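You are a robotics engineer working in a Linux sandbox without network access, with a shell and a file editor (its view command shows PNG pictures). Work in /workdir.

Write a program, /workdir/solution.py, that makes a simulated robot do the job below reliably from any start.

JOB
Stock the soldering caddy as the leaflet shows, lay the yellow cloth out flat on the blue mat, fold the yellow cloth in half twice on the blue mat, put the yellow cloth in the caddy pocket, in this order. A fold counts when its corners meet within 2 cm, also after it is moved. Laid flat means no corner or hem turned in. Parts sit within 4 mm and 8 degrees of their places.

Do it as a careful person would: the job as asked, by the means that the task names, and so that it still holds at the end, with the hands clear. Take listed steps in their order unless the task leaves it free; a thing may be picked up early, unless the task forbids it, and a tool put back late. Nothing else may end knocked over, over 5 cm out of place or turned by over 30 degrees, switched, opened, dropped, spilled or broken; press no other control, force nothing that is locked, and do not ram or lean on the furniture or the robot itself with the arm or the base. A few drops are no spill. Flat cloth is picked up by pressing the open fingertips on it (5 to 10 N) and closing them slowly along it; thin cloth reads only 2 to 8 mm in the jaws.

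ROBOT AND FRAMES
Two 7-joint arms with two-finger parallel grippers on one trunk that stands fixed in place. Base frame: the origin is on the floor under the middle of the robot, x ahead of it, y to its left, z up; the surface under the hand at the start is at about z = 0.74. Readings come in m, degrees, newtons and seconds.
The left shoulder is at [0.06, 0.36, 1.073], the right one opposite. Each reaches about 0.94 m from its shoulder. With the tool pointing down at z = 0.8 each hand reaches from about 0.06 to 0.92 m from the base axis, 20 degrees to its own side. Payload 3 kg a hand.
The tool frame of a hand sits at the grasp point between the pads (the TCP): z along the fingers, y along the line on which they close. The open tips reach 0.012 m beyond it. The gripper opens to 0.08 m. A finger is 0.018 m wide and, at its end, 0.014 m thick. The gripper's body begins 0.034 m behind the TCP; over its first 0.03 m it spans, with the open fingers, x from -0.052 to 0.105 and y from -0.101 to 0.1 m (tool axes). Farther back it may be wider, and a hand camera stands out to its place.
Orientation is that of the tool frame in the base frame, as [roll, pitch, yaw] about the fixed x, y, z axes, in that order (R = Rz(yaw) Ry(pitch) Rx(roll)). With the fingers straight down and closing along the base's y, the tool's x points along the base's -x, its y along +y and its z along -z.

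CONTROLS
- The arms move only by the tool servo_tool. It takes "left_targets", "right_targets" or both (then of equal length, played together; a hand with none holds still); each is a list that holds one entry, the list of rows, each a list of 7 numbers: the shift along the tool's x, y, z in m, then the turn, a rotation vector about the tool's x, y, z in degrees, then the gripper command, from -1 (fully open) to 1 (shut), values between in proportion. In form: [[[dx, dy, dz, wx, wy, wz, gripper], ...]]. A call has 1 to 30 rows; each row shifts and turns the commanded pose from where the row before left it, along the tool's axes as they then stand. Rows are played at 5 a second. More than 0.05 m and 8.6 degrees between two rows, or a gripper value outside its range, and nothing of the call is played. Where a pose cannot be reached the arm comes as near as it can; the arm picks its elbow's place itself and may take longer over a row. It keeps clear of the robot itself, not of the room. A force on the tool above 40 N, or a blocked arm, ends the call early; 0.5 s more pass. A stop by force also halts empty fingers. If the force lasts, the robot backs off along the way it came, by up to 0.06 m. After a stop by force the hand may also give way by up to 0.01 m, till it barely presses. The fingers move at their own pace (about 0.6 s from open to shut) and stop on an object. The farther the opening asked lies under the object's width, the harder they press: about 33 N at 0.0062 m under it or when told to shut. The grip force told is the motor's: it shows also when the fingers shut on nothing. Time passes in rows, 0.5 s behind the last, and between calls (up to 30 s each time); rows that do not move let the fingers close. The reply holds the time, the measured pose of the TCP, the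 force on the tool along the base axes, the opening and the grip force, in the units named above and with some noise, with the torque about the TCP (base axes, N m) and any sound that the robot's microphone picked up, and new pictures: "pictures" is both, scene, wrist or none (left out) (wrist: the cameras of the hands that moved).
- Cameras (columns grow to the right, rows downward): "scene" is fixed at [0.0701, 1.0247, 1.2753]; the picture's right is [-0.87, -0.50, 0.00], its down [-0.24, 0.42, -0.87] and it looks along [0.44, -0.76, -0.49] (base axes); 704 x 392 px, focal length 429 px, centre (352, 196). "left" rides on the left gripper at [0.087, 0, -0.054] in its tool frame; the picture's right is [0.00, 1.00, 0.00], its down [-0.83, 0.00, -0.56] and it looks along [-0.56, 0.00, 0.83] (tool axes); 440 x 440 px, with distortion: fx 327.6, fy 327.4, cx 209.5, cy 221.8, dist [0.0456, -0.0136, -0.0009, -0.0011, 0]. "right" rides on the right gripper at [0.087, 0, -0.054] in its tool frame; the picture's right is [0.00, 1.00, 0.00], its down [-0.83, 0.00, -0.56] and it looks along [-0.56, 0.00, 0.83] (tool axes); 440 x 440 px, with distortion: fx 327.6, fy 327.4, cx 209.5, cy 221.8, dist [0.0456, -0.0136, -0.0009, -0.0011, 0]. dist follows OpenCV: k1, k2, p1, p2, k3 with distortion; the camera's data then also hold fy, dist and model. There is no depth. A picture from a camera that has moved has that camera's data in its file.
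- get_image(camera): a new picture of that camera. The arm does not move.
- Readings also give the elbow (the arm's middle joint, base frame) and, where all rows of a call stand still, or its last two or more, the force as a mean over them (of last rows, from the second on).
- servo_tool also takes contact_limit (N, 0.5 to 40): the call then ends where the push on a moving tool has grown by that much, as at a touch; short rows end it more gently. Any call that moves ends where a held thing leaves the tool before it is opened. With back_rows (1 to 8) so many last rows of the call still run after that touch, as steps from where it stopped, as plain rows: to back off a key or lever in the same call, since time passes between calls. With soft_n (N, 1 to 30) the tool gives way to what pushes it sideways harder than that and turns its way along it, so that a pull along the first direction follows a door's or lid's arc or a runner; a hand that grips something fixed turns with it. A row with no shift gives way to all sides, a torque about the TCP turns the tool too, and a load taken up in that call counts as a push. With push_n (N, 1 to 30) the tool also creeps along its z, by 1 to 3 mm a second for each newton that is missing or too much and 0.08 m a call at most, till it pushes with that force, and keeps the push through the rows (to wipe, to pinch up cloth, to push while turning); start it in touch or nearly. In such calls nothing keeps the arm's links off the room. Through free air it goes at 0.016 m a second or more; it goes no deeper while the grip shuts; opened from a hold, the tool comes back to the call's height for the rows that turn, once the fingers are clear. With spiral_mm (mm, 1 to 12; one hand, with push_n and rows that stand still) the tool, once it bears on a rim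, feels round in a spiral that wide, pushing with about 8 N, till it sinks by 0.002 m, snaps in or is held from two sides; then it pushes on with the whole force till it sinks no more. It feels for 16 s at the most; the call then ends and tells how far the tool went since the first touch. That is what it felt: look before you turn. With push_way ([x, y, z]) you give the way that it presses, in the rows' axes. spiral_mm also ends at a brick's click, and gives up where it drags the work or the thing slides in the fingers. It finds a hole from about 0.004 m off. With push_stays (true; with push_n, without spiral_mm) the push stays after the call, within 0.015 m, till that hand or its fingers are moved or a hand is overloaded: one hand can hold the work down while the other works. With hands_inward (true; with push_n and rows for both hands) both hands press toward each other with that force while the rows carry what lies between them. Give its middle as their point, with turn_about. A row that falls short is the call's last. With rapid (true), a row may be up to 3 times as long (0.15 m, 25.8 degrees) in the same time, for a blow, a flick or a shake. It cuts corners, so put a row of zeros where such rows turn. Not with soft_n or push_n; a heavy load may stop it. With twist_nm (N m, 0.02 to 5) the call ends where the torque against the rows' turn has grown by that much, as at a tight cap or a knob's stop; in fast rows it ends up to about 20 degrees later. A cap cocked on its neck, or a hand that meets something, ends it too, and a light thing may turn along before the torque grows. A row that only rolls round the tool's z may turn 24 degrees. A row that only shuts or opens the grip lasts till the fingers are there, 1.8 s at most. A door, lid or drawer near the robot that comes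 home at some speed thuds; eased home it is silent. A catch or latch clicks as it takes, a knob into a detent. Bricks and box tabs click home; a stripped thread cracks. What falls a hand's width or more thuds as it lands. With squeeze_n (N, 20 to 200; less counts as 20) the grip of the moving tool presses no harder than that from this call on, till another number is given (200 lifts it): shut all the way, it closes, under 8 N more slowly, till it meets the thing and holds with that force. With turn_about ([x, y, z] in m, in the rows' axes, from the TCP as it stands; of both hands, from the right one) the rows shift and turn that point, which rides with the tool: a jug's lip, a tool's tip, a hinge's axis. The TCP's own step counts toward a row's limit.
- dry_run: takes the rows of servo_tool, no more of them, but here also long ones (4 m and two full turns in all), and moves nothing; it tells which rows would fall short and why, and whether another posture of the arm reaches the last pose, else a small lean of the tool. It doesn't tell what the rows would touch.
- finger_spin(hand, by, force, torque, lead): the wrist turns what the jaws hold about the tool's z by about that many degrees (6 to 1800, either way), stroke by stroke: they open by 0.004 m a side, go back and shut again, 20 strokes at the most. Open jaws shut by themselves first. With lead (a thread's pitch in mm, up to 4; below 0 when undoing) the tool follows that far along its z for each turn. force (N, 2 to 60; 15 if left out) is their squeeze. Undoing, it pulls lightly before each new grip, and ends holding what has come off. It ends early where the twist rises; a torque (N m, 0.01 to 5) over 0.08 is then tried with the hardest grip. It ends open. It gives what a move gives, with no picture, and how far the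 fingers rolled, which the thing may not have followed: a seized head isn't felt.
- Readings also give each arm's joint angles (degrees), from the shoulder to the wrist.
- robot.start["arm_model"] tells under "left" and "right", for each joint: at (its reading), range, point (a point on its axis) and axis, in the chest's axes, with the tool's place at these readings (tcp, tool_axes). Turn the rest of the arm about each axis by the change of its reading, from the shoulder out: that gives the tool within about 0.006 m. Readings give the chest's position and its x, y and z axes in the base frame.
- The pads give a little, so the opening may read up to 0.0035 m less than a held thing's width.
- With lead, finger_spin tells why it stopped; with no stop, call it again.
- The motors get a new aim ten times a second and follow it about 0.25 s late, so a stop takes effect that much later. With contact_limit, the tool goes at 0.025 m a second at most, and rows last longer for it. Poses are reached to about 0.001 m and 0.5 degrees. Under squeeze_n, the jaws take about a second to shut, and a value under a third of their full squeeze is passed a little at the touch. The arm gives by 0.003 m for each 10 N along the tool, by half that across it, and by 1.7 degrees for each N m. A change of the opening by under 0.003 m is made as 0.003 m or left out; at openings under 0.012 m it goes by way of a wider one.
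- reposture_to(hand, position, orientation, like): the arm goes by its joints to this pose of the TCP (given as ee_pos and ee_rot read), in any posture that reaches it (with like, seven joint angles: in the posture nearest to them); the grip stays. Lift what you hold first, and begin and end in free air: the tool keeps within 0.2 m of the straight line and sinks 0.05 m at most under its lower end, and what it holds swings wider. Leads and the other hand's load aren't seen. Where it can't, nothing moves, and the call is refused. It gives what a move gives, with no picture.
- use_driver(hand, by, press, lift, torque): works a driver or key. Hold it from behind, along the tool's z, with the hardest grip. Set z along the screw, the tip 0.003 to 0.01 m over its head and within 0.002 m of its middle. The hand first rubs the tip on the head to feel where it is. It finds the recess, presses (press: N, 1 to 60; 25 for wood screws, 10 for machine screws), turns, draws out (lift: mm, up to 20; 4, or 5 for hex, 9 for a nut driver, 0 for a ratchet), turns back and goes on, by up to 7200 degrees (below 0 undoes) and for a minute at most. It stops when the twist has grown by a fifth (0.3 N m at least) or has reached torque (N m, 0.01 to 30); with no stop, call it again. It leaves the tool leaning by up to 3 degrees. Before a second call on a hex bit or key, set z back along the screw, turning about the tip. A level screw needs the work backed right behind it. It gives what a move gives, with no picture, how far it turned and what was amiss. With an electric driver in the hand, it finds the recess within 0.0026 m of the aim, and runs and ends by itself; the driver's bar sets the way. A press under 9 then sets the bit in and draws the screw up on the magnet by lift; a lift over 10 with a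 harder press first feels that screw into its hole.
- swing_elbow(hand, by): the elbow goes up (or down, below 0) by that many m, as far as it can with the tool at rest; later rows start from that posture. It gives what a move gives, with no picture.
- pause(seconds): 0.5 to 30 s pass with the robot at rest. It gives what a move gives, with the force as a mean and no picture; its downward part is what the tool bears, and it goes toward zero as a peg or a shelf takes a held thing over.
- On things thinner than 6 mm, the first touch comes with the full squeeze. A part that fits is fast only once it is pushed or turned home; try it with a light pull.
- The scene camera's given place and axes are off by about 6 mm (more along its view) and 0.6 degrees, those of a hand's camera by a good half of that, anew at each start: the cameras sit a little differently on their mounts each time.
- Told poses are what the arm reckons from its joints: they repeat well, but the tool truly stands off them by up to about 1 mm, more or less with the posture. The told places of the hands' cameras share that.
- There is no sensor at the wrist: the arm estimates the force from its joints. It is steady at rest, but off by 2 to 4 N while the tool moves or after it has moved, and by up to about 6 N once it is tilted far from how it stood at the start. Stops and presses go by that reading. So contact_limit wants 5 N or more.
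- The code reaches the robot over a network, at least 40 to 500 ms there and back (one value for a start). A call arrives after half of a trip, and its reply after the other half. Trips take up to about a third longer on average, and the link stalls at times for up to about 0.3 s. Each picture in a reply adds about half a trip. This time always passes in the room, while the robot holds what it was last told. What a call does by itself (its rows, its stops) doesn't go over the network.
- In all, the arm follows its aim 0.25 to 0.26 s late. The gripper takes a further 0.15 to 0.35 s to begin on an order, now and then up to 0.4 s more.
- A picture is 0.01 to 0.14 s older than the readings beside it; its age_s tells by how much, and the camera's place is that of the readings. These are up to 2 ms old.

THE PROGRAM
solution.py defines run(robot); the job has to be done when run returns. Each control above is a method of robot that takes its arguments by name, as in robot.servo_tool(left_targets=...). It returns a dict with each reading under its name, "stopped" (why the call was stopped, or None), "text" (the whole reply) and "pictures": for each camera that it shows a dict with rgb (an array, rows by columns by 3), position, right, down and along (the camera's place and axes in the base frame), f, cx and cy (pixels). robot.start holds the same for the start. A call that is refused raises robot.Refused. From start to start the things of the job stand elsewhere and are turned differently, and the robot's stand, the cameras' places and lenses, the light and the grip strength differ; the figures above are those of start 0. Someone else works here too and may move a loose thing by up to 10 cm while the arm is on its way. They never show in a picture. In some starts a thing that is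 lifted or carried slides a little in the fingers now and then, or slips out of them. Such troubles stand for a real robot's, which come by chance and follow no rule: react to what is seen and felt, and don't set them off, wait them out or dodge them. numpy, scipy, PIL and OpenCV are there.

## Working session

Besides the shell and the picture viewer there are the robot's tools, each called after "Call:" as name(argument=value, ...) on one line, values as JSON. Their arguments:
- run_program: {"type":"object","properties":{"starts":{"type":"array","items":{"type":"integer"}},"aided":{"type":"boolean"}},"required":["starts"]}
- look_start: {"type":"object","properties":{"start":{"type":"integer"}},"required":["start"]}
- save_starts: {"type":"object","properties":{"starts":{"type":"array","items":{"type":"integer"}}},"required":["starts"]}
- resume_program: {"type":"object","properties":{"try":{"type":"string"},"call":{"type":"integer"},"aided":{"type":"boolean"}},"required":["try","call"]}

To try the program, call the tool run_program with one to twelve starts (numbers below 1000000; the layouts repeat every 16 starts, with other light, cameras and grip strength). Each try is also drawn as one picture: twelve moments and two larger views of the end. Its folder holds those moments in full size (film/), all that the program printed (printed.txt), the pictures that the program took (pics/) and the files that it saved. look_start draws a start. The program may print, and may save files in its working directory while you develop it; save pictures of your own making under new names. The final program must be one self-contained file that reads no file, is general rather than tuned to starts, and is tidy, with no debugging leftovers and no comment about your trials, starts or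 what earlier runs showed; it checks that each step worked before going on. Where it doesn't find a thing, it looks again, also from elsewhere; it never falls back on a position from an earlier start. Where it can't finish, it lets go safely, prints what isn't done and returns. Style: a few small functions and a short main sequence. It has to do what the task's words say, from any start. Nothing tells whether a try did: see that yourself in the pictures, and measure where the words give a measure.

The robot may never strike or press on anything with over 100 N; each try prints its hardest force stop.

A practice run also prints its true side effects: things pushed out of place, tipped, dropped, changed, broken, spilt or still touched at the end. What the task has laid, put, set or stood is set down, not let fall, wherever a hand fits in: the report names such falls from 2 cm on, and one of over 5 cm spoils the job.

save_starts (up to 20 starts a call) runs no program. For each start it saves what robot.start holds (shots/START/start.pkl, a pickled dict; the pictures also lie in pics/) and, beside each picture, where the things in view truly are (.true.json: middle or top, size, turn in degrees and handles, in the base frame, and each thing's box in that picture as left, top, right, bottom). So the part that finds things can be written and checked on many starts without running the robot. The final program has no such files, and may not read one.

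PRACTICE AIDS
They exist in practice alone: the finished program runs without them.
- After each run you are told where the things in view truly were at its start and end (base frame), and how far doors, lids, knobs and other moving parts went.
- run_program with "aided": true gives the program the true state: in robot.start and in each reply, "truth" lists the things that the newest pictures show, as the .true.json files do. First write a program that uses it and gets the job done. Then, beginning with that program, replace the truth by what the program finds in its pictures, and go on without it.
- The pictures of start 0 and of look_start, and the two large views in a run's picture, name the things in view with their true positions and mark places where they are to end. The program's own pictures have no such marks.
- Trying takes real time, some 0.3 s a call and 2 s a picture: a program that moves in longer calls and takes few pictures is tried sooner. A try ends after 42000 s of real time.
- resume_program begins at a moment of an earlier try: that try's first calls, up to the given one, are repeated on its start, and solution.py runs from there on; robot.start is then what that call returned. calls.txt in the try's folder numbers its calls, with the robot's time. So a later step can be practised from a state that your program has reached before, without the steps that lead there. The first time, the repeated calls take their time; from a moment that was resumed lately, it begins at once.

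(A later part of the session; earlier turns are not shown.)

```bash
cd /workdir; cat src/e_shape.py; cat src/g_main.py; cat exp/e24.py; cat b.sh; cat exp/dbg.py
```

```text
# ---------------------------------------------------------------- the cloth: its shape

SIDE = 0.295
STEP = 0.002


class Shape:
    """The cloth's outline on the mat, counterclockwise in even steps, with its tips."""

    def __init__(self, points):
        ring = np.r_[points, points[:1]]
        along = np.r_[0, np.cumsum(norm(np.diff(ring, axis=0)))]
        ring = np.stack([np.interp(np.arange(0, along[-1], STEP), along, c) for c in ring.T], 1)
        area = cv2.contourArea(ring.astype(np.float32), oriented=True)
        self.ring = ndimage.gaussian_filter1d(ring if area > 0 else ring[::-1], 0.7, axis=0, mode="wrap")
        self.area, self.middle = abs(area), ring.mean(0)
        back, ahead = (np.roll(self.ring, k, 0) - self.ring for k in (12, -12))
        angle = (heading(back.T) - heading(ahead.T)) % 360
        self.tips = list(np.nonzero((angle == ndimage.minimum_filter1d(angle, 21, mode="wrap")) & (angle < 140))[0])

    def __getitem__(self, index):
        return self.ring[index % len(self.ring)]

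    def between(self, i, j):
        return self[np.arange(i, j + np.sign(j - i), np.sign(j - i))]

    def line(self, i, j):
        """A point of the outline between two indices, and the outward normal there."""
        points = self.between(min(i, j), max(i, j))
        half = len(points) // 2
        return points.mean(0), -across(unit(points[-half:].mean(0) - points[:half].mean(0)))

    def waviness(self, i, j):
        points = self.between(i, j)
        return abs((points - points[0]) @ across(unit(points[-1] - points[0]))).max()

    def corner(self, i):
        """Where the hems at a tip would meet, and how much (0 to 1) the tip looks like a flat corner."""
        (a, m), (b, n) = self.line(i - 28, i - 7), self.line(i + 7, i + 28)
        if abs(m @ n) > 0.8:
            return self[i], 0.0
        meet = np.linalg.solve([m, n], [a @ m, b @ n])
        missing = norm(self.between(i - 8, i + 8) - meet).min()
        wavy = sum(self.waviness(i + 2 * s, i + 55 * s) for s in (-1, 1))
        return meet, np.exp(-(m @ n / 0.33) ** 2 - (missing / 0.012) ** 2 - (wavy / 0.028) ** 2)

    def frame(self, u):
        """The rectangle that the hems lie on: its middle, its direction nearest to u, and its size along and across that."""
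        def misfit(x):
            return (abs((self.ring - x[:2]) @ np.c_[toward(x[2]), across(toward(x[2]))]) - x[3:] / 2).max(1)

        angle = nearest(cv2.minAreaRect(np.float32(self.ring * 1000))[2], heading(u), 90)
        x = np.r_[self.middle, angle, np.ptp(self.ring @ np.c_[toward(angle), across(toward(angle))], axis=0) - 0.005]
        for scale in (0.004, 0.0015):
            x = least_squares(misfit, x, loss="cauchy", f_scale=scale, x_scale=[1, 1, 400, 1, 1]).x
        return x[:2], toward(x[2]), x[3:]

    def corners(self, u):
        """Where the hems near each corner would meet, in the order of corners_of."""
        middle, u, size = self.frame(u)
        axes, found = np.c_[u, across(u)], []
        for corner in (corners_of(middle, u, *size) - middle) @ axes:
            inside = (corner - (self.ring - middle) @ axes) * np.sign(corner)
            hems = [inside[(abs(inside[:, 1 - k] - 0.04) < 0.027) & (inside[:, k] < 0.03), k] for k in (0, 1)]
            found.append(middle + axes @ (corner - np.sign(corner) * [np.percentile(np.r_[hem, 0.03], 30) for hem in hems]))
        return np.array(found)

    def missing(self, corners):
        return np.array([norm(self.ring - corner).min() for corner in corners])

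    def flaw(self):
        """How much (m) a hem or a corner lacks at worst, if the cloth is to lie flat."""
        middle, u, size = self.frame(toward(0))
        missing = self.missing(corners_of(middle, u, *size))
        dent = (size / 2 - abs((self.ring - middle) @ np.c_[u, across(u)])).min(1).max()
        log("  flat?", round(self.area / SIDE ** 2, 3), size, np.round(missing, 3), dent)  #DEV
        return max(*missing, *abs(size - SIDE), 0.75 * dent, (1 - self.area / SIDE ** 2) * 0.22)

    def mismatch(self, u, deep, wide):
        """By how much (m) layers stand out at worst, if the cloth is to be folded to this size; a lack counts for less."""
        corners = self.corners(u)
        excess = norm(corners - np.roll(corners, -1, 0)) - [deep, wide, deep, wide]
        log("  folded?", (excess * 1000).round(1), "missing", (self.missing(corners) * 1000).round(), round(self.area / deep / wide, 3))  #DEV
        return max(excess.max(), -excess.min() / 3, self.missing(corners).max() / 3, (1 - self.area / deep / wide) / 25)

    def is_folded(self):
        return self.area < 0.6 * SIDE ** 2 and self.area > 0.85 * np.prod(cv2.minAreaRect(np.float32(self.ring))[1])

    def edge(self, start, way):
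        """Where the outline lies from a place in the cloth, going one way."""
        ahead = (abs((self.ring - start) @ across(way)) < 0.035) & ((self.ring - start) @ way > 0)
        return start + way * np.percentile((self.ring[ahead] - start) @ way, 40)


def corners_of(middle, u, deep, wide):
    """Near left, far left, far right and near right."""
    return np.array([middle + u * deep / 2 * a + across(u) * wide / 2 * b for a, b in ((-1, 1), (1, 1), (1, -1), (-1, -1))])


def park(rig, bench, hand):
    rig.travel(hand, *(RIGHT_REST if hand == "right" else (above(bench.corner + [0.18, 0.42], 0.28), tool(-60))))


def camera_over(middle):
    """The right hand's pose for a look at a place, from as nearly above it as the arm reaches."""
    out = unit(middle - SHOULDER["right"][:2])
    for pitch in range(28, -1, -4):
        pose = camera_at(above(middle - out * 0.37 * np.tan(np.radians(28 - pitch)), 0.37), max(heading(out), 20), pitch)
        if reach_left("right", *pose) > 0.01:
            break
    return pose


def look_at_cloth(rig, bench, middle=None, height=0.002):
    """The cloth's shape, seen from above a place or over the whole free strip, failing that from elsewhere."""
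    rig.lift(HANDS, 0.1)
    park(rig, bench, "left")
    wide = [camera_at(above(bench.corner + [0.075, y], 0.47), 0, 10) for y in (-0.2, 0.1, -0.35)]
    for pose in wide if middle is None else [camera_over(middle)] + wide:
        rig.travel("right", *pose)
        view = bench.note(rig.view("right"))
        cl("state" if middle is None else "close")  #DEV
        outlines, _ = cv2.findContours(yellow(view).astype(np.uint8), cv2.RETR_EXTERNAL, cv2.CHAIN_APPROX_NONE)
        if any(cv2.contourArea(outline) > 1500 for outline in outlines):
            return Shape(view.on_level(max(outlines, key=cv2.contourArea)[:, 0], MAT + height)[:, :2])
    raise Unfinished("the cloth was not found")
# ---------------------------------------------------------------- the job

def clear_hands(rig):
    """Sets down whatever a hand still holds, and takes both hands up."""
    for hand in HANDS:
        if rig.opening[hand] == 0 and rig.width(hand) > EMPTY:
            rig.move({hand: [(above(rig.pose(hand)[0], 0.02), None)]}, 0.05, contact_limit=7)
            rig.play({hand: [(*rig.pose(hand), rig.width(hand) + 0.02)] * 3})
    rig.lift(HANDS, CRUISE)


def run(robot):
    rig, undone = Rig(robot), ["stocking the caddy", "laying out, folding and stowing the cloth"]
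    try:
        bench = meet_bench(rig)
        stock(rig, bench)
        undone.pop(0)
        stow_cloth(rig, bench)
    except (Unfinished, robot.Refused) as why:
        print("Not done: %s (%s)." % ("; ".join(undone), why))
        clear_hands(rig)
PICS='wrist'; T_STOCK=950; T_CLOTH=800; LIMIT=[1e9]
_look,_advance=look_at_cloth,advance
def look_at_cloth(rig,bench,middle=None,height=.002):
    if middle is None and rig.now['t']>LIMIT[0]: raise Unfinished('time')
    return _look(rig,bench,middle,height)
def advance(rig,bench,aside):
    if rig.now['t']>T_STOCK: raise Unfinished('stock time')
    return _advance(rig,bench,aside)
def run(robot):
    import traceback
    rig=Rig(robot); note_truth(robot.start); bench=meet_bench(rig)
    log('SETUP',START,(bench.caddy[0].round(4).tolist(),rig.mount['left'].round(4).tolist(),rig.mount['right'].round(4).tolist()))
    for step in (stock,stow_cloth):
        try: step(rig,bench); print(step.__name__,'done',rig.now['t'])
        except Unfinished as why: print('UNFINISHED',why); clear_hands(rig)
        except Exception: log(traceback.format_exc()); print('CRASH',step.__name__); clear_hands(rig)
        say(rig,'END '+step.__name__); LIMIT[0]=rig.now['t']+T_CLOTH
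#!/bin/bash
./build.sh src/a_core.py src/b_view.py exp/dbg.py src/c_parts.py src/d_find.py src/d_bench.py src/d_stock.py src/e_shape.py src/f_cloth.py src/g_main.py "$@"
import time as _time, os as _os
_T0=_time.time()
_LOG=open('log.txt','w')
try: START=int(_os.getcwd().split('start')[-1])
except Exception: START=0
VAR=START//16
TRUTH={}
def log(*a):
    print(*[np.round(x,4).tolist() if isinstance(x,(np.ndarray,np.floating,float)) else x for x in a],file=_LOG,flush=True)
def note_truth(reply):
    for t in reply.get('truth') or []: TRUTH[t['name']]=t
def say(rig, tag, hands=HANDS):
    n=rig.now
    log(tag, 't',n['t'], 'real %.0f'%(_time.time()-_T0), *[f"| {h[0]} {n[h+'_ee_pos']} F {n[h+'_ft_force']} w {n[h+'_grip_width']}" for h in hands])
def cl(tag):
    c=TRUTH.get('yellow cloth')
    if c: log(tag,c['own_corners'],'open',c['lies_open'],'top',c['top_z'],{k:v for k,v in c.items() if k not in ('name','centre','corners','own_corners','lies_open','top_z','box')} or '')
TN={'mask bottle':'solder mask bottle','tinner pot':'tip tinner pot','paste jar':'solder paste jar'}
def tell(part, text):
    t=TRUTH.get(TN.get(part.name,part.name))
    if not part.pose: return log('  ',part.name,text,'NOT FOUND',t and t['centre'])
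    log('  ',part.name,text,'at',part.pose[0].round(3),'tilt %.0f'%part.tilt(),*(['err',((part.pose[0]-t['centre'])*1000).round(1),'true tilt',t['tilt']] if t else []))
def true(): return np.array(TRUTH['yellow cloth']['own_corners'])
def gaps(tag):
    if 'yellow cloth' not in TRUTH: return
    c=true(); t=TRUTH['yellow cloth']; log(tag,'gaps',(np.sort([norm(c[i]-c[j]) for i in range(4) for j in range(i)])*1000).round().astype(int),'xy',(c[:,:2]*1000).round().astype(int),'z',((c[:,2]-MAT)*1000).round().astype(int),'top',round((t['top_z']-MAT)*1000),'open',t['lies_open'])
def aimed(grips):
    if 'yellow cloth' not in TRUTH: return
    c=true()[:,:2]; v=unit(grips[0].point-grips[1].point); u=-across(v); q=(c-grips[0].point)@np.c_[u,v]; o=np.argsort(-q[:,1])
    log('AIM off',np.round([-1000*q[o[:2],0].mean(),-1000*q[o[2:],0].mean()],1),'len',np.round(1000*abs(q[o[::2],0]-q[o[1::2],0])),'z',((true()[o,2]-MAT)*1000).round(),'w',grips[0].wide,'open',TRUTH['yellow cloth']['lies_open'])
```

```bash
cd /workdir; cat src/f_cloth.py
```

```text
# ---------------------------------------------------------------- the cloth: taking it and laying it

BITE, GAP, INSET = 0.045, 0.008, 0.009
THICK, RIDGE = 0.002, 0.044
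EMPTY, FOURFOLD = 0.0009, 0.0033


class Pinch:
    """A grip on the cloth's edge: one finger on the mat outside it, the other on the cloth."""

    def __init__(self, hand, point, normal, to_partner, layers=1, lean=None, bite=BITE):
        self.hand, self.point, self.normal, self.layers = hand, point, normal, layers
        self.bite, self.wide, self.floor = bite, bite + GAP, 0.0
        self.calm, self.least = (-0.2, EMPTY) if layers == 1 else (0.0, FOURFOLD)
        self.inward = across(normal) * np.sign(across(normal) @ to_partner)
        self.yaw = heading(self.inward)
        if lean is None:
            lean = np.interp(norm(to_partner), [0.13, 0.22], [14 if hand == "left" else 22, 0])
        self.upright = leaned(tool(self.yaw), self.inward, lean)
        self.R = leaned(self.upright, -normal, 0.4 + 1.6 * layers)
        self.start, self.end = point - normal * (bite - GAP) / 2, point - normal * (bite - 0.006)

    def pose(self, xy, height, turned=0.0):
        """The pose that has the shut fingertips at a height over the mat."""
        p, R = in_reach(self.hand, above(xy, height + 0.012), turn(UP, turned) @ self.upright)
        return above(xy, height + tip_depth(R, 0.002)), R

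    def pressing(self, height):
        return in_reach(self.hand, above(self.start, self.floor + THICK * self.layers + height + tip_depth(self.R, self.wide)), self.R)

    def margin(self, terrain):
        """The least room that the reach, the mat's edge and the things on the bench leave to this grip."""
        p = above(self.start, self.floor + 0.004 + tip_depth(self.R, self.wide))
        wrist = abs(nearest(self.yaw - easy_yaw(self.hand, p), 0))
        reach = min(reach_left(self.hand, above(xy, 0.014), self.R) for xy in (self.start, self.end))
        on_mat = (self.point + self.normal * (GAP + 0.014) - terrain.bench.corner)[0] + 0.008
        return min(reach + 0.01, on_mat, (150 - wrist) / 1000, self.stretch() - self.calm, terrain.room_for_hand((p, self.R), self.wide))

    def stretch(self):
        """How far the arm is out beyond the folded postures in which a pressing hand chatters."""
        return norm(self.end - 0.21 * self.R[:2, 2] - SHOULDER[self.hand][:2]) - 0.47


class Ridge(Pinch):
    """A grip with both fingers on the cloth, which rises between them along the line to the other hand."""

    def __init__(self, hand, point, to_partner, layers, leans):
        super().__init__(hand, point, across(unit(to_partner)), to_partner, layers)
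        self.start = self.end = point
        self.wide, self.calm, self.least = RIDGE, 0.02, EMPTY
        for lean in leans:
            self.R = self.upright = leaned(tool(self.yaw), to_partner, lean)
            if self.stretch() > 0.06:
                break


class HemRidge(Ridge):
    """The left hand's ridge at the hems of two layers: it lands nearly upright, and then tips onto the lower one."""

    def __init__(self, hem, to_partner):
        super().__init__("left", hem + to_partner * 0.002, to_partner, 2, [6])
        self.upright, self.least = leaned(self.R, to_partner, 16), FOURFOLD


def edge_grips(left, right, outward, leans=(None, None), **options):
    """Both hands' grips on the edge between two corners."""
    along = unit(left - right)
    left, right = left - along * INSET, right + along * INSET
    return [Pinch("left", left, outward, right - left, lean=leans[0], **options),
            Pinch("right", right, outward, left - right, lean=leans[1], **options)]


def sheet_grips(corners):
    """Both ends of the open cloth's middle line."""
    left, right = corners[:2].mean(0), corners[2:].mean(0)
    way = unit(right - left)
    return [Ridge("left", left + way * 0.018, way, 1, [0]), Ridge("right", right - way * 0.018, -way, 1, [0, 8, 15, 22])]


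def strip_grips(hem, spine):
    """Both ends of the strip's middle line."""
    way = unit(spine - hem)
    return [HemRidge(hem, way), Ridge("right", spine - way * 0.012, -way, 2, [24])]


def stack_grips(corners):
    """Both ends of the folded cloth's near edge."""
    return edge_grips(corners[0], corners[3], across(unit(corners[0] - corners[3])), (5, 24), layers=4, bite=0.037)


def elbow_room(grips):
    return min(arms_apart(*((above(xy, 0.014), g.R) for g, xy in zip(grips, places)))
               for places in ([g.start for g in grips], [g.end for g in grips]))


def come_over(rig, grips):
    """Brings the open hands just over their grips, the left one from its own side."""
    if all(g.hand == "left" for g in grips):
        rig.travel("right", *RIGHT_REST)
    for g in grips[::-1]:
        p, R = g.pressing(0.12)
        aside = [0, 0.12, 0.03] if g.hand == "left" and len(grips) > 1 else 0
        if not rig.go({g.hand: [in_reach(g.hand, p + aside, g.R) + (g.wide,)]}):
            return False
    return rig.go({g.hand: [g.pressing(height) for height in (0.08, 0.035, 0.02, 0.012, 0.008)] for g in grips})


def stroke(rig, grip, shift, tip):
    """Presses both hands down, while the left one slides inward or tips about its fingertips."""
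    (p, R), steps = rig.pose("left"), np.clip(np.arange(8) / 5, 0, 1)
    axes = [leaned(R, grip.inward, tip * s) for s in steps]
    track = [(p + (R - S)[:, 2] * 0.012 + np.r_[grip.inward * shift * s, 0], S, grip.wide) for s, S in zip(steps, axes)]
    rig.play({"left": track, "right": [(*rig.pose("right"), grip.wide)] * 8}, push_n=7, squeeze_n=200)


def bare_lower_hem(rig, grip):
    """Slides the top layer back till enough of the hem below it shows, and tips the fingers onto that."""
    stroke(rig, grip, 0, 0)
    stroke(rig, grip, 0.011, 0)
    view, (p, R), behind = rig.view("left"), rig.pose("left"), np.arange(0.04, 0, -0.0005)
    on_cloth = sample(yellow(view), view.pixels(above(p + R[:, 2] * 0.012, 0) - np.outer(behind, np.r_[grip.inward, 0]))) > 0.5
    more = 0.014 - max(behind[on_cloth], default=0)
    log("  hem lacks", more)  #DEV
    if more > 0.002:
        stroke(rig, grip, more, 0)
    stroke(rig, grip, 0, 16)


def gather(rig, grips):
    """Presses the open fingers on the cloth and shuts them slowly."""
    hands, least = [g.hand for g in grips], 0.01 + THICK * grips[-1].layers
    for attempt in range(3):
        wide = min(grips[0].wide, max(rig.width(hand) for hand in hands))
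        openings = np.r_[[wide] * 6, np.arange(wide - 0.0045, least + 0.001, -0.0045), [least] * 2]
        shifts = (wide - np.r_[wide, wide, openings[:-2]]) / 2
        stop = rig.play({g.hand: [(rig.pose(g.hand)[0] + np.r_[unit(g.end - g.start), 0] * s, rig.pose(g.hand)[1], opening)
                                  for s, opening in zip(shifts, openings)] for g in grips}, push_n=7, squeeze_n=200)
        if not stop or max(rig.width(hand) for hand in hands) < 0.02:
            break
    rig.play({hand: [(*raised(rig.pose(hand), 0.001), 0)] * 4 for hand in hands}, pictures=PICS)


def pinch_up(rig, grips):
    """Takes the cloth by these grips; lets go again unless all hands hold all its layers."""
    hands = [g.hand for g in grips]
    if come_over(rig, grips):
        if isinstance(grips[0], HemRidge):
            bare_lower_hem(rig, grips[0])
        gather(rig, grips)
        for g in grips:
            if rig.width(g.hand) < EMPTY and rig.go({g.hand: [g.pressing(up) + (g.wide,) for up in (0.012, 0.02, 0.02, 0.012, 0.008)]}):
                log("  REGRIP", g.hand)  #DEV
                gather(rig, [g])
        say(rig, "pinched %s %d stretch %s" % (type(grips[0]).__name__, grips[-1].layers, np.round([g.stretch() for g in grips], 2)), hands)  #DEV
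        if all(rig.width(g.hand) > g.least for g in grips):
            return True
    log("  PINCH FAILED")  #DEV
    rig.play({hand: [(*raised(rig.pose(hand), up), 0.04) for up in (0.003, 0.004, 0.005, 0.02, 0.05)] for hand in hands})
    return False


class Carry:
    """The hands that hold the cloth; they move as one, given by their middle and the heading along the held edge."""

    def __init__(self, rig, grips):
        self.rig, self.grips, self.hands = rig, grips, [g.hand for g in grips]
        places = [rig.pose(g.hand)[0][:2] if rig else g.end for g in grips]
        self.start, self.half = np.mean(places, 0), norm(places[0] - places[-1]) / 2
        self.line = nearest(heading(places[0] - places[-1] if self.half else across(grips[0].normal)), 80)

    def poses(self, middle, height, line):
        return [g.pose(middle + toward(line) * self.half * side, height, line - self.line) for g, side in zip(self.grips, (1, -1))]

    def move(self, stages, speed, **options):
        return self.rig.move(dict(zip(self.hands, zip(*(self.poses(*stage) for stage in stages)))), speed, **options)

    def lift(self, over, to, height, line):
        """Peels the cloth off the mat and takes it, hanging, to a place."""
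        over = (self.start + over) / 2
        stages = [(self.start, 0.04, self.line), (over, height * 0.7, self.line)]
        stages += [(over + (to - over) * s, height + 0.02, self.line + (line - self.line) * s) for s in (0.2, 0.4, 0.6, 0.8, 1)]
        self.move(stages + [(to, height, line)] * 3, 0.18, pictures=PICS)

    def tighten(self, middle, height, line, most):
        """Parts the hands, each by so much at the most, till the cloth between them is taut."""
        track, before = [], self.half
        for self.half in np.arange(before, np.clip(0.139, before, before + most) + 0.003, 0.0025):
            track.append([pose + (0,) for pose in self.poses(middle, height, line)])
        stop = self.rig.play(dict(zip(HANDS, zip(*track))), contact_limit=6)
        self.half = norm(self.rig.pose("left")[0] - self.rig.pose("right")[0]) / 2 - 0.003 * bool(stop)
        say(self.rig, "tightened %.3f to %.3f" % (2 * before, 2 * self.half))  #DEV

    def lay(self, hem, way, length, laid, line, floor=0.0, drag=0.05):
        """Lays so much of the hanging length along a way, the trailing hem ending at a place."""
        top = floor + length
        stages = [(hem - way * drag, top + 0.012), (hem - way * (drag - 0.04), top - 0.008), (hem + way * (laid + 0.025), top - laid - 0.01)]
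        self.move([stage + (line,) for stage in stages], 0.12, pictures=PICS)

    def is_flipped(self, way, line):
        """Whether cloth that is laid along a way comes to lie the other side up."""
        return toward(heading(self.grips[0].normal) + line - self.line) @ way < 0

    def let_go(self, way, flipped, wide=BITE + GAP):
        """Opens the fingers so that the cloth between them unrolls along the way; a hem that is turned over is wiped open."""
        if flipped:
            steps = [(0, 0, 0.03), (0, 0, 0.03)] + [(s, 0, 0.03) for s in np.arange(0.014, wide + 0.022, 0.012)]
        else:
            opening = np.linspace(0.02, wide, 5)
            steps = [(s / 2, 0, w) for s, w in zip(np.r_[0, 0, opening], np.r_[opening, wide, wide])]
        steps += [(steps[-1][0], up, steps[-1][2]) for up in (0.02, 0.05)]
        tracks = {hand: [] for hand in self.hands}
        for hand, (s, up, opening) in itertools.product(self.hands, steps):
            p, R = self.rig.pose(hand)
            q, S = in_reach(hand, p + np.r_[way * s, up], R)
            tracks[hand].append((q + UP * (tip_depth(S, opening) - tip_depth(R, 0.002)), S, opening))
        self.rig.play(tracks, pictures=PICS)


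# ---------------------------------------------------------------- the cloth: where to lay it

def room_on_mat(terrain, corners):
    x, y = (corners - terrain.bench.corner).T
    return min(x.min() - 0.005, y.min() + 0.405, terrain.room(np.c_[corners, [MAT + 0.003] * 4]).min() - 0.012)


def carry_margins(terrain, grips, line, stages):
    """The room for both hands at these stages (middle, height, how far they may lean to reach) of laying the cloth."""
    carry = Carry(None, grips)
    for middle, height, lean in stages:
        for g, side in zip(grips, (1, -1)):
            yield lean + reach_left(g.hand, above(middle + toward(line) * carry.half * side, height), turn(UP, line - carry.line) @ g.upright)
        poses = carry.poses(middle, height, line)
        yield 2 * (arms_apart(*poses) - 0.04)
        yield from (terrain.room_for_hand(pose, 0.03) + 0.01 for pose in poses)


def grip_margins(terrain, grips):
    yield from (g.stretch() - g.calm for g in grips)
    yield 2 * (elbow_room(grips) - 0.04)
    yield from (g.margin(terrain) for g in grips)


def flat_margins(terrain, middle, u):
    """The room for laying the open cloth, for taking its far edge and for taking its middle line."""
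    corners = corners_of(middle, u, SIDE, SIDE)
    yield room_on_mat(terrain, corners)
    yield from grip_margins(terrain, sheet_grips(corners))
    grips = edge_grips(corners[1], corners[2], u)
    yield from grip_margins(terrain, grips)
    yield from carry_margins(terrain, grips, heading(u) + 90, [(middle - u * 0.11, 0.01, 0.06), (middle + u * 0.17, 0.27, 0.12)])


def strip_margins(terrain, middle, u):
    """The room for laying the cloth as a strip along u with its spine on the right, and for taking that up."""
    hem, spine = (middle + across(u) * side * SIDE / 4 for side in (1, -1))
    yield room_on_mat(terrain, corners_of(middle, u, SIDE, SIDE / 2))
    yield from grip_margins(terrain, strip_grips(hem, spine))
    grips = sheet_grips(corners_of(middle, u, SIDE, SIDE))
    yield from carry_margins(terrain, grips, heading(u), [(hem, 0.13, 0.05), (spine, 0.01, 0.04)])


def stack_margins(terrain, middle, u):
    """The room for laying the cloth folded twice, from far to near, and for taking it up again."""
    corners = corners_of(middle, u, SIDE / 2, SIDE / 2)
    yield room_on_mat(terrain, corners)
    yield from grip_margins(terrain, stack_grips(corners))
    grips = strip_grips(corners[:2].mean(0) - across(u) * 0.013, corners[2:].mean(0))
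    yield from carry_margins(terrain, grips, heading(u) + 90, [(middle + u * 0.16, 0.14, 0.08), (middle - u * 0.06, 0.012, 0.03)])


def best_place(terrain, headings, margins, ahead=0.21):
    """The middle and the direction that leave the most room."""
    best, most = None, -1.0
    for step in (0.02, 0.005):
        centre, angles = (best[0], heading(best[1]) + np.array([-3, 0, 3])) if best else (terrain.bench.corner + [ahead, -0.18], headings)
        for x, y, angle in itertools.product(*[range(-2, 3) if best else sorted(range(-4, 5), key=abs)] * 2, angles):
            place, least = (centre + step * np.array([x, y]), toward(angle)), 1.0
            for margin in margins(terrain, *place):
                least = min(least, margin)
                if least <= most:
                    break
            else:
                best, most = place, least
    log("  place", best[0] - terrain.bench.corner, heading(best[1]), np.round(list(margins(terrain, *best)), 3))  #DEV
    return best


# ---------------------------------------------------------------- the cloth: laying it flat

def tip_grips(shape, top_only):
    """One-hand grips at the outline's tips, by the edge or on the top layer, each with its tip."""
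    for i, hand, side in itertools.product(shape.tips or [0], HANDS, (1, -1)):
        out = shape.line(i - 15, i + 15)[1]
        if top_only:
            yield i, Ridge(hand, shape[i] - out * 0.045, out * side, 2, [0])
        else:
            yield i, Pinch(hand, shape[i] - out * 0.004, out, across(out) * side)


def draw_out(rig, bench, shape, grip):
    """Lifts the cloth with one hand and draws it out on the mat, so that a corner of it trails; tells where the hand was."""
    hand, row = grip.hand, min(0.29, 0.58 - bench.corner[0])
    end, way = (bench.corner + [row, -0.37], toward(-87)) if hand == "right" else (bench.corner + [row - 0.14, -0.07], toward(125))
    if not pinch_up(rig, [grip]):
        return grip.point
    R = tool(nearest(grip.yaw + heading(way) - heading(grip.normal), easy_yaw(hand, above(end, 0)), 180))
    back = max(s for s in np.arange(0.1, 0.34, 0.02) if s < 0.11 or reach_left(hand, above(end - way * s, 0.36)) > -0.1)
    rig.go({hand: [(above(grip.end, 0.08), None), in_reach(hand, above(shape.middle, 0.3), grip.R), in_reach(hand, above(end - way * back, 0.38), R)]})
    rig.move({hand: [in_reach(hand, above(end - way * back * s, z), R) for s, z in ((0.85, 0.31), (0.55, 0.19), (0.1, 0.045), (0, 0.03))]})
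    Carry(rig, [grip]).let_go(way, R[:2, 1] @ way * (grip.upright[:2, 1] @ grip.normal) < 0, 0.03)
    return end + way * BITE / 2


def sweep(rig, terrain, shape, tried):
    """Draws the cloth out by its best tip."""
    grips = []
    for i, grip in tip_grips(shape, shape.is_folded()):
        worth = shape.corner(i)[1] + 8 * norm(shape[i] - shape.middle) - sum(norm(shape[i] - p) < 0.06 for p in tried)
        worth += 0.2 * (grip.hand == "right") - abs(nearest(grip.yaw - easy_yaw(grip.hand, above(shape[i], 0)), 0)) / 1000
        grips.append((worth + 30 * min(grip.margin(terrain), 0) - 2 * (grip.margin(terrain) < 0) + 6 * min(grip.stretch(), 0), grip))
    grip = max(grips, key=lambda pair: pair[0])[1]
    log("  sweep", grip.hand, grip.point, shape.is_folded())  #DEV
    return tried[-2:] + [draw_out(rig, terrain.bench, shape, grip)]


def fetch_back(rig, terrain, shape):
    """Draws cloth that lies on the caddy or its board back onto the mat."""
    spots = [shape.middle + (point - shape.middle) * s for point in shape.ring[::20] for s in (0.2, 0.5, 0.7)]
    grips = [Ridge("right", spot, toward(yaw), 4, [0]) for spot in spots for yaw in (0, 45, 90)]
    for grip in grips:
        grip.floor = terrain.heights[terrain.cell(grip.point)] - MAT
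    log("  fetch back")  #DEV
    return [draw_out(rig, terrain.bench, shape, max(grips, key=lambda grip: grip.margin(terrain)))]


def beside(shape, tip, side):
    """The place on the outline next to a tip at which to grip it, and the outward normal there."""
    point, normal = shape.line(tip + 2 * side, tip + 14 * side)
    return point + across(normal) * side * (INSET - 0.016), normal


def spread_choices(shape):
    """Pairs of places on the outline to lift the cloth by, each with its worth; the first is at a corner."""
    looks = {i: shape.corner(i)[1] for i in shape.tips}
    for i, s, k in itertools.product(shape.tips, (-1, 1), range(60, 200)):
        j = i + k * s
        length, other = norm(shape[j] - shape[i]), looks.get(j % len(shape.ring))
        if other is not None and -0.06 < length - SIDE < 0.02:
            worth = looks[i] + other + (0.2 + looks[i] * other) * np.exp(-((length - SIDE + 0.005) / 0.02) ** 2)
            yield worth - 8 * shape.waviness(i, j), beside(shape, i, s), beside(shape, j, -s)
        elif k % 4 == 0 and 0.14 < length < 0.28 and shape.waviness(j - 14, j + 14) < 0.008:
            worth = 1.5 * looks[i] - 2 * abs(length - 0.22) - 10 * shape.waviness(j - 14, j + 14)
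            yield worth - 5 * shape.waviness(i, j), beside(shape, i, s), shape.line(j - 9, j + 9)


def plan_spread(terrain, shape, tried):
    """The best two grips that the hands can take, and the hand that has the corner; far edges come to lie flatter."""
    plans = []
    for (worth, *places), hands in itertools.product(spread_choices(shape), (HANDS, HANDS[::-1])):
        apart = places[0][0] - places[1][0]
        grips = sorted((Pinch(h, *place, apart * s) for h, place, s in zip(hands, places, (-1, 1))), key=lambda g: g.hand)
        line = nearest(heading(grips[0].end - grips[1].end), 80)
        if -5 < line < 175:
            worth -= abs(line - 90) / 400 + sum(0.25 * (norm(g.point - p) < 0.05) for g in grips for p in tried)
            worth += 1.2 * shape.area / SIDE ** 2 * all(g.normal @ toward(line - 90) > 0 for g in grips)
            plans.append((worth + 4 * sum(min(g.stretch(), 0) for g in grips), grips, hands[0]))
    for worth, grips, lead in sorted(plans, key=lambda plan: -plan[0]):
        if worth > -0.3 and min(g.margin(terrain) for g in grips) > 0 and elbow_room(grips) > 0.055:
            log("  plan", worth, lead, np.array([g.point for g in grips]), elbow_room(grips))  #DEV
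            return grips, lead


def spread(rig, shape, place, tried, grips, lead):
    """Lifts the cloth with both hands till it hangs free, and lays it down from far to near."""
    if not pinch_up(rig, grips):
        return tried + [g.point for g in grips] * 2
    carry, (middle, u) = Carry(rig, grips), place
    line, length = heading(u) + 90, SIDE - BITE
    carry.lift(shape.middle, middle + u * 0.1, length + 0.04, line)
    carry.tighten(middle + u * 0.1, length + 0.04, line, 0.07)
    rest = max(SIDE / 2 - INSET - carry.half - 0.015, 0)
    end = middle - u * (length - SIDE / 2) + toward(line) * (rest if lead == "left" else -rest)
    length += min(rest, 0.025)
    carry.lay(end + u * length, -u, length, length - 0.045, line)
    carry.move([(end, 0.005, line)], 0.1)
    log("  laid flipped", carry.is_flipped(-u, line))  #DEV
    carry.let_go(-u, carry.is_flipped(-u, line))
    return [rig.pose(hand)[0][:2] for hand in HANDS]


def wipe(rig, terrain, hand, corner, out, length):
    """Strokes a corner outward with shut fingertips, just clear of the mat."""
    stages = [(length, 0.13), (length, 0.03), (length, 0.012), (length, 0.0035), (0.012, 0.0035), (0.007, 0.0035), (0.007, 0.012)]
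    strokes = []
    for yaw in heading(out) + np.arange(0, 360, 45):
        axes = [in_reach(hand, above(corner - out * back, 0.014), tool(yaw))[1] for back, _ in stages]
        poses = [(above(corner - out * back, height + tip_depth(R, 0)), R, 0) for (back, height), R in zip(stages, axes)]
        room = min(min(terrain.room_for_hand(pose[:2], 0), reach_left(hand, *pose[:2]) + 0.01, 0.015) for pose in poses[3:6])
        strokes.append((room - abs(nearest(yaw - easy_yaw(hand, poses[0][0]), 0)) / 20000, poses))
    room, poses = max(strokes, key=lambda stroke: stroke[0])
    log("  wipe", hand, corner, length, room)  #DEV
    if room > 0 and rig.go({hand: poses[:2]}):
        rig.move({hand: poses[2:]}, 0.06)
    rig.lift([hand], 0.14)


def smooth(rig, terrain, shape, u):
    """Wipes out the corners that are turned in; gives the shape as seen from right above it then."""
    for look in range(3):
        shape = look_at_cloth(rig, terrain.bench, shape.middle)
        middle, u, size = shape.frame(u)
        corners = corners_of(middle, u, *size)
        missing = shape.missing(corners)
        shape.flaw()  #DEV
        if look == 2 or not 0.005 + 0.003 * look < missing.max() < 0.04:
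            return shape
        for hand, ends in (("right", (2, 3)), ("left", (0, 1))):
            for i in (i for i in ends if missing[i] > 0.005):
                wipe(rig, terrain, hand, corners[i], unit(corners[i] - middle), 2 * missing[i] + 0.04)
                park(rig, terrain.bench, hand)


def lay_flat(rig, terrain, place):
    """Works the cloth open step by step; gives its corners once it lies flat where it can be folded."""
    tried, areas, allowed = [], [], 0.009
    for attempt in range(30):
        shape = look_at_cloth(rig, terrain.bench)
        if shape.flaw() < 0.032:
            shape = smooth(rig, terrain, shape, place[1])
            corners = shape.corners(place[1])
            log("  ridge margins", np.round(list(grip_margins(terrain, sheet_grips(corners))), 3))  #DEV
            if shape.flaw() < allowed and min(grip_margins(terrain, sheet_grips(corners))) > -0.005:
                return corners
            allowed = min(allowed + 0.001, 0.013)
        areas.append(shape.area / SIDE ** 2)
        stuck = len(areas) > 9 or len(areas) > 2 and max(areas[-2:]) < min(areas[-3] + 0.03, 0.8)
        plan = areas[-1] > 0.3 and not stuck and not shape.is_folded() and plan_spread(terrain, shape, tried)
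        if plan:
            tried = spread(rig, shape, place, tried, *plan)
        elif shape.middle[1] > terrain.bench.corner[1] + 0.02:
            tried, areas = fetch_back(rig, terrain, look_at_cloth(rig, terrain.bench, terrain.bench.pocket, 0.02)), []
        else:
            tried, areas = sweep(rig, terrain, shape, tried), []
    raise Unfinished("the cloth could not be laid flat")


# ---------------------------------------------------------------- the cloth: folding it

def drape(rig, grips, hem, way, drag):
    """Lifts the cloth by a ridge till its halves hang together, and drags them along a way as it lays them down."""
    carry, length, line = Carry(rig, grips), (SIDE - grips[0].wide) / 2, nearest(heading(way) + 90, 80, 180)
    carry.lift(carry.start, hem - way * (drag + 0.02), length + 0.02, line)
    carry.tighten(hem - way * (drag + 0.02), length + 0.02, line, 0.06 * carry.half)
    gaps("hanging")  #DEV
    carry.lay(hem - way * drag / 4, way, length, length - 0.04, line, 0, drag)
    carry.move([(hem + way * (length + 0.002), 0.004 * grips[-1].layers + 0.004, line)], 0.08, pictures=PICS)
    carry.let_go(way, False, 0.045)


def fold_once(rig, terrain, corners, place):
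    """Folds the flat cloth into a strip; gives the strip's shape if the layers match."""
    grips, (middle, u) = sheet_grips(corners), place
    aimed(grips)  #DEV
    if pinch_up(rig, grips):
        drape(rig, grips, middle + across(u) * SIDE / 4, -across(u), 0.04)
        shape = look_at_cloth(rig, terrain.bench, middle, 0.003)
        gaps("ONCE")  #DEV
        if shape.mismatch(u, SIDE, SIDE / 2) < 0.006:
            return shape


def fold_again(rig, terrain, strip, along, place):
    """Folds the strip into a square; tells whether the hands got hold of both layers."""
    corners, (middle, u) = strip.corners(along), place
    way = -across(unit(corners[1] - corners[0]))
    inside = corners[:2].mean(0) + way * SIDE / 4
    grips = strip_grips(strip.edge(inside, -way), strip.edge(inside, way))
    log("  strip margins", np.round(list(grip_margins(terrain, grips)), 3))  #DEV
    if not pinch_up(rig, grips):
        return False
    drape(rig, grips, middle + u * SIDE / 4, -u, 0.068)
    return True


def lay_in_pocket(rig, terrain, grips, corners):
    """Lifts the folded cloth by its spine and draws it into the pocket from far to near."""
    carry, length, floor, way = Carry(rig, grips), 0.118, HOLE_FLOOR - MAT, toward(180)
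    hem = terrain.bench.pocket + [0.066, -0.01]
    carry.lift(corners.mean(0), hem - way * 0.045, length + 0.06, 90)
    gaps("carried")  #DEV
    carry.lay(hem - way * 0.005, way, length, length - 0.045, 90, floor, 0.04)
    carry.move([(hem + way * length, floor + 0.012, 90)], 0.08, pictures=PICS)
    log("  pocket room", np.array([terrain.room_for_hand(rig.pose(g.hand), 0.03) for g in grips]))  #DEV
    gaps("down")  #DEV
    carry.let_go(way, False, 0.028)


def into_pocket(rig, terrain, place):
    """Puts the cloth into the pocket if it is folded neatly; tells whether it lies there as neatly."""
    for attempt in range(2):
        shape = look_at_cloth(rig, terrain.bench, place[0], 0.005)
        gaps("TWICE")  #DEV
        if shape.mismatch(place[1], SIDE / 2, SIDE / 2) > 0.009:
            return False
        corners = shape.corners(place[1])
        log("  stack margins", np.round(list(grip_margins(terrain, stack_grips(corners))), 3))  #DEV
        if pinch_up(rig, stack_grips(corners)):
            gaps("stack")  #DEV
            lay_in_pocket(rig, terrain, stack_grips(corners), corners)
            shape = look_at_cloth(rig, terrain.bench, terrain.bench.pocket, HOLE_FLOOR - MAT + 0.005)
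            gaps("POCKET")  #DEV
            log("  inside", abs(shape.ring - terrain.bench.pocket).max())  #DEV
            return shape.mismatch(toward(0), SIDE / 2, SIDE / 2) < 0.011 and abs(shape.ring - terrain.bench.pocket).max() < 0.103
    return False


def stow_cloth(rig, bench):
    """Lays the cloth flat, folds it twice and puts it into the pocket; begins anew where the layers don't match."""
    look_at_cloth(rig, bench)
    terrain = Terrain(bench, bench.solids())
    flat = best_place(terrain, range(0, 31, 5), flat_margins)
    strip = best_place(terrain, range(30, 61, 5), strip_margins)
    stack = best_place(terrain, range(0, 41, 10), stack_margins, 0.27)
    for attempt in range(8):
        shape = fold_once(rig, terrain, lay_flat(rig, terrain, flat), strip)
        if shape and fold_again(rig, terrain, shape, strip[1], stack) and into_pocket(rig, terrain, stack):
            return
    raise Unfinished("the cloth could not be folded neatly")
```

```bash
cd /workdir; cat t_track.py; python3 t_track.py 039 640 641 642 643 650 651 652 653 655 | cut -c1-200
```

```text
# each corner through the folds. t_track.py RUN starts..
import sys,re,numpy as np,glob
def P(l):
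    return np.c_[np.array(eval(re.search(r' xy (\[\[.*?\]\])',l)[1])),eval(re.search(r' z (\[.*?\])',l)[1])].astype(float)
for s in sys.argv[2:]:
    L=open('runs/%s_start%s/log.txt'%(sys.argv[1],s)).read().split('\n'); flat=None
    for i,l in enumerate(L):
        if l.startswith('close'):
            c=np.array(eval(l[6:l.index(' open')]))
            if float(l.split('open ')[1].split()[0])>.85: flat=(c-[0,0,.74])*1000
        if l.startswith('ONCE'):
            q=flat-flat.mean(0); o=[int(np.argmax(q[:,:2]@d)) for d in ((-1,.8),(.8,1),(1,-.8),(-.8,-1))]; c=P(l)[o]
            print(s,'flat z NL FL FR NR',flat[o,2].round().astype(int).tolist(),end=' ')
            u=c[0,:2]+c[1,:2]-c[2,:2]-c[3,:2]; u/=np.linalg.norm(u); A=np.c_[u,[-u[1],u[0]]]
            print('| once far-near (along,across)',((c[[1,2],:2]-c[[0,3],:2])@A).round().astype(int).tolist(),'z',c[:,2].astype(int).tolist())
        if l.startswith(('TWICE','POCKET','stack gaps','down','carried')):
            c=P(l)[o]; h=0
            if not l.startswith(('POCKET','down','carried')): h=np.radians(float([k for k in L if k.startswith('  place')][2].split('] ')[1].split()[0]))
            A=np.array([[np.cos(h),-np.sin(h)],[np.sin(h),np.cos(h)]]); q=np.c_[(c[:,:2]-c[:,:2].mean(0))@A,c[:,2]]
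            print('    ',l.split()[0],'u,v,z',str(q.round().astype(int).tolist()).replace(', ',','))
640 flat z NL FL FR NR [17, 1, 1, 14] | once far-near (along,across) [[5, 4], [1, 3]] z [23, 14, 12, 18]
     TWICE u,v,z [[1,-8,25],[7,3,17],[3,3,4],[-11,2,1]]
     TWICE u,v,z [[0,-8,26],[10,2,15],[5,2,1],[-16,4,1]]
641 flat z NL FL FR NR [1, 12, 1, 12] | once far-near (along,across) [[0, -1], [-5, 3]] z [2, 1, 2, 17]
     TWICE u,v,z [[0,3,5],[9,6,2],[9,4,1],[-18,-14,1]]
     stack u,v,z [[2,5,4],[11,5,2],[7,4,1],[-20,-13,1]]
     carried u,v,z [[7,8,55],[7,-5,35],[5,3,33],[-19,-6,52]]
     down u,v,z [[-4,6,17],[14,-5,16],[10,8,15],[-19,-10,15]]
     POCKET u,v,z [[-4,6,17],[14,-4,16],[10,8,15],[-19,-10,15]]
641 flat z NL FL FR NR [15, 4, 10, 13] | once far-near (along,across) [[1, 12], [0, 4]] z [20, 6, 1, 18]
     TWICE u,v,z [[2,-9,24],[6,4,16],[-1,0,12],[-6,5,1]]
     stack u,v,z [[0,-8,24],[6,4,15],[4,-1,10],[-10,6,1]]
     carried u,v,z [[18,-5,54],[2,5,44],[-2,2,44],[-18,-1,43]]
     down u,v,z [[2,-8,39],[6,4,30],[-4,-1,26],[-2,5,15]]
     POCKET u,v,z [[1,-9,39],[6,4,31],[-4,-1,26],[-3,5,15]]
642 flat z NL FL FR NR [8, 1, 1, 1] | once far-near (along,across) [[3, 0], [-3, -3]] z [10, 4, 7, 8]
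642 flat z NL FL FR NR [12, 1, 1, 13] | once far-near (along,across) [[6, 4], [-4, 1]] z [15, 2, 11, 19]
     TWICE u,v,z [[-1,-7,28],[16,10,8],[-2,4,1],[-14,-7,12]]
     stack u,v,z [[0,-7,28],[16,9,5],[-3,4,1],[-13,-6,12]]
     carried u,v,z [[25,16,52],[33,-32,6],[-36,-22,20],[-22,38,40]]
     down u,v,z [[-12,26,36],[40,-32,41],[-24,-35,15],[-4,42,20]]
     POCKET u,v,z [[-12,26,34],[41,-32,41],[-25,-36,15],[-5,41,19]]
642 flat z NL FL FR NR [1, 2, 1, 18] | once far-near (along,across) [[-6, -6], [-11, 10]] z [12, 11, 9, 22]
643 flat z NL FL FR NR [5, 1, 1, 21] | once far-near (along,across) [[-2, 0], [-11, 4]] z [9, 7, 7, 24]
643 flat z NL FL FR NR [14, 15, 21, 6] | once far-near (along,across) [[12, 10], [1, -2]] z [16, 1, 1, 11]
     TWICE u,v,z [[-2,-11,25],[11,10,8],[5,-3,12],[-14,4,1]]
     stack u,v,z [[-4,-8,25],[12,9,7],[8,-4,12],[-16,2,1]]
     carried u,v,z [[25,-11,76],[1,5,43],[2,0,53],[-27,6,52]]
     down u,v,z [[-13,-4,39],[13,4,30],[4,-8,31],[-4,8,15]]
     POCKET u,v,z [[-13,-4,38],[12,4,30],[4,-8,30],[-4,9,15]]
650 flat z NL FL FR NR [14, 1, 1, 12] | once far-near (along,across) [[-5, 0], [-4, 3]] z [14, 6, 1, 13]
     TWICE u,v,z [[5,-13,8],[3,10,10],[0,13,1],[-8,-9,1]]
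     TWICE u,v,z [[0,1,16],[8,3,10],[4,8,1],[-12,-12,1]]
     stack u,v,z [[-1,6,14],[9,3,8],[4,6,1],[-12,-14,1]]
     carried u,v,z [[18,6,67],[9,3,49],[-5,6,47],[-23,-14,43]]
     down u,v,z [[-10,10,29],[4,3,23],[3,3,15],[4,-15,15]]
     POCKET u,v,z [[-10,8,30],[4,2,23],[2,4,15],[4,-14,15]]
651 flat z NL FL FR NR [1, 16, 6, 1] | once far-near (along,across) [[-1, 0], [-7, -1]] z [3, 1, 1, 5]
     TWICE u,v,z [[3,-9,9],[5,1,4],[3,7,5],[-11,0,1]]
     TWICE u,v,z [[3,-6,10],[5,0,4],[4,6,6],[-12,-1,1]]
651 flat z NL FL FR NR [17, 3, 1, 9] | once far-near (along,across) [[4, 14], [-1, 0]] z [19, 3, 5, 12]
     TWICE u,v,z [[2,-22,25],[-6,24,7],[10,-2,1],[-6,0,1]]
652 flat z NL FL FR NR [3, 1, 3, 14] | once far-near (along,across) [[-6, -4], [-9, 0]] z [7, 4, 1, 18]
     TWICE u,v,z [[-2,3,6],[8,6,7],[8,3,1],[-15,-12,1]]
     TWICE u,v,z [[7,4,6],[7,5,4],[4,2,1],[-18,-11,1]]
653 flat z NL FL FR NR [5, 1, 1, 14] | once far-near (along,across) [[-2, 1], [-7, 1]] z [7, 3, 1, 14]
     TWICE u,v,z [[2,-3,11],[4,7,6],[2,5,1],[-8,-9,1]]
     stack u,v,z [[-2,2,10],[7,3,3],[5,2,1],[-10,-7,1]]
     carried u,v,z [[17,7,60],[14,5,43],[-12,5,41],[-19,-18,44]]
     down u,v,z [[-6,7,23],[8,5,18],[2,3,15],[-4,-15,15]]
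     POCKET u,v,z [[-6,7,24],[7,5,18],[3,4,15],[-3,-15,15]]
653 flat z NL FL FR NR [8, 6, 5, 14] | once far-near (along,across) [[-18, -1], [-3, 5]] z [33, 15, 1, 16]
     TWICE u,v,z [[6,-8,23],[-4,-1,21],[6,6,3],[-7,3,1]]
     TWICE u,v,z [[8,-8,21],[-2,0,18],[5,5,2],[-11,4,1]]
655 flat z NL FL FR NR [9, 1, 1, 6] | once far-near (along,across) [[-15, -13], [-7, 0]] z [12, 8, 6, 11]
     TWICE u,v,z [[8,21,13],[0,12,11],[-1,-20,1],[-7,-12,1]]
655 flat z NL FL FR NR [6, 1, 1, 15] | once far-near (along,across) [[-10, 0], [-10, 10]] z [15, 9, 7, 22]
```

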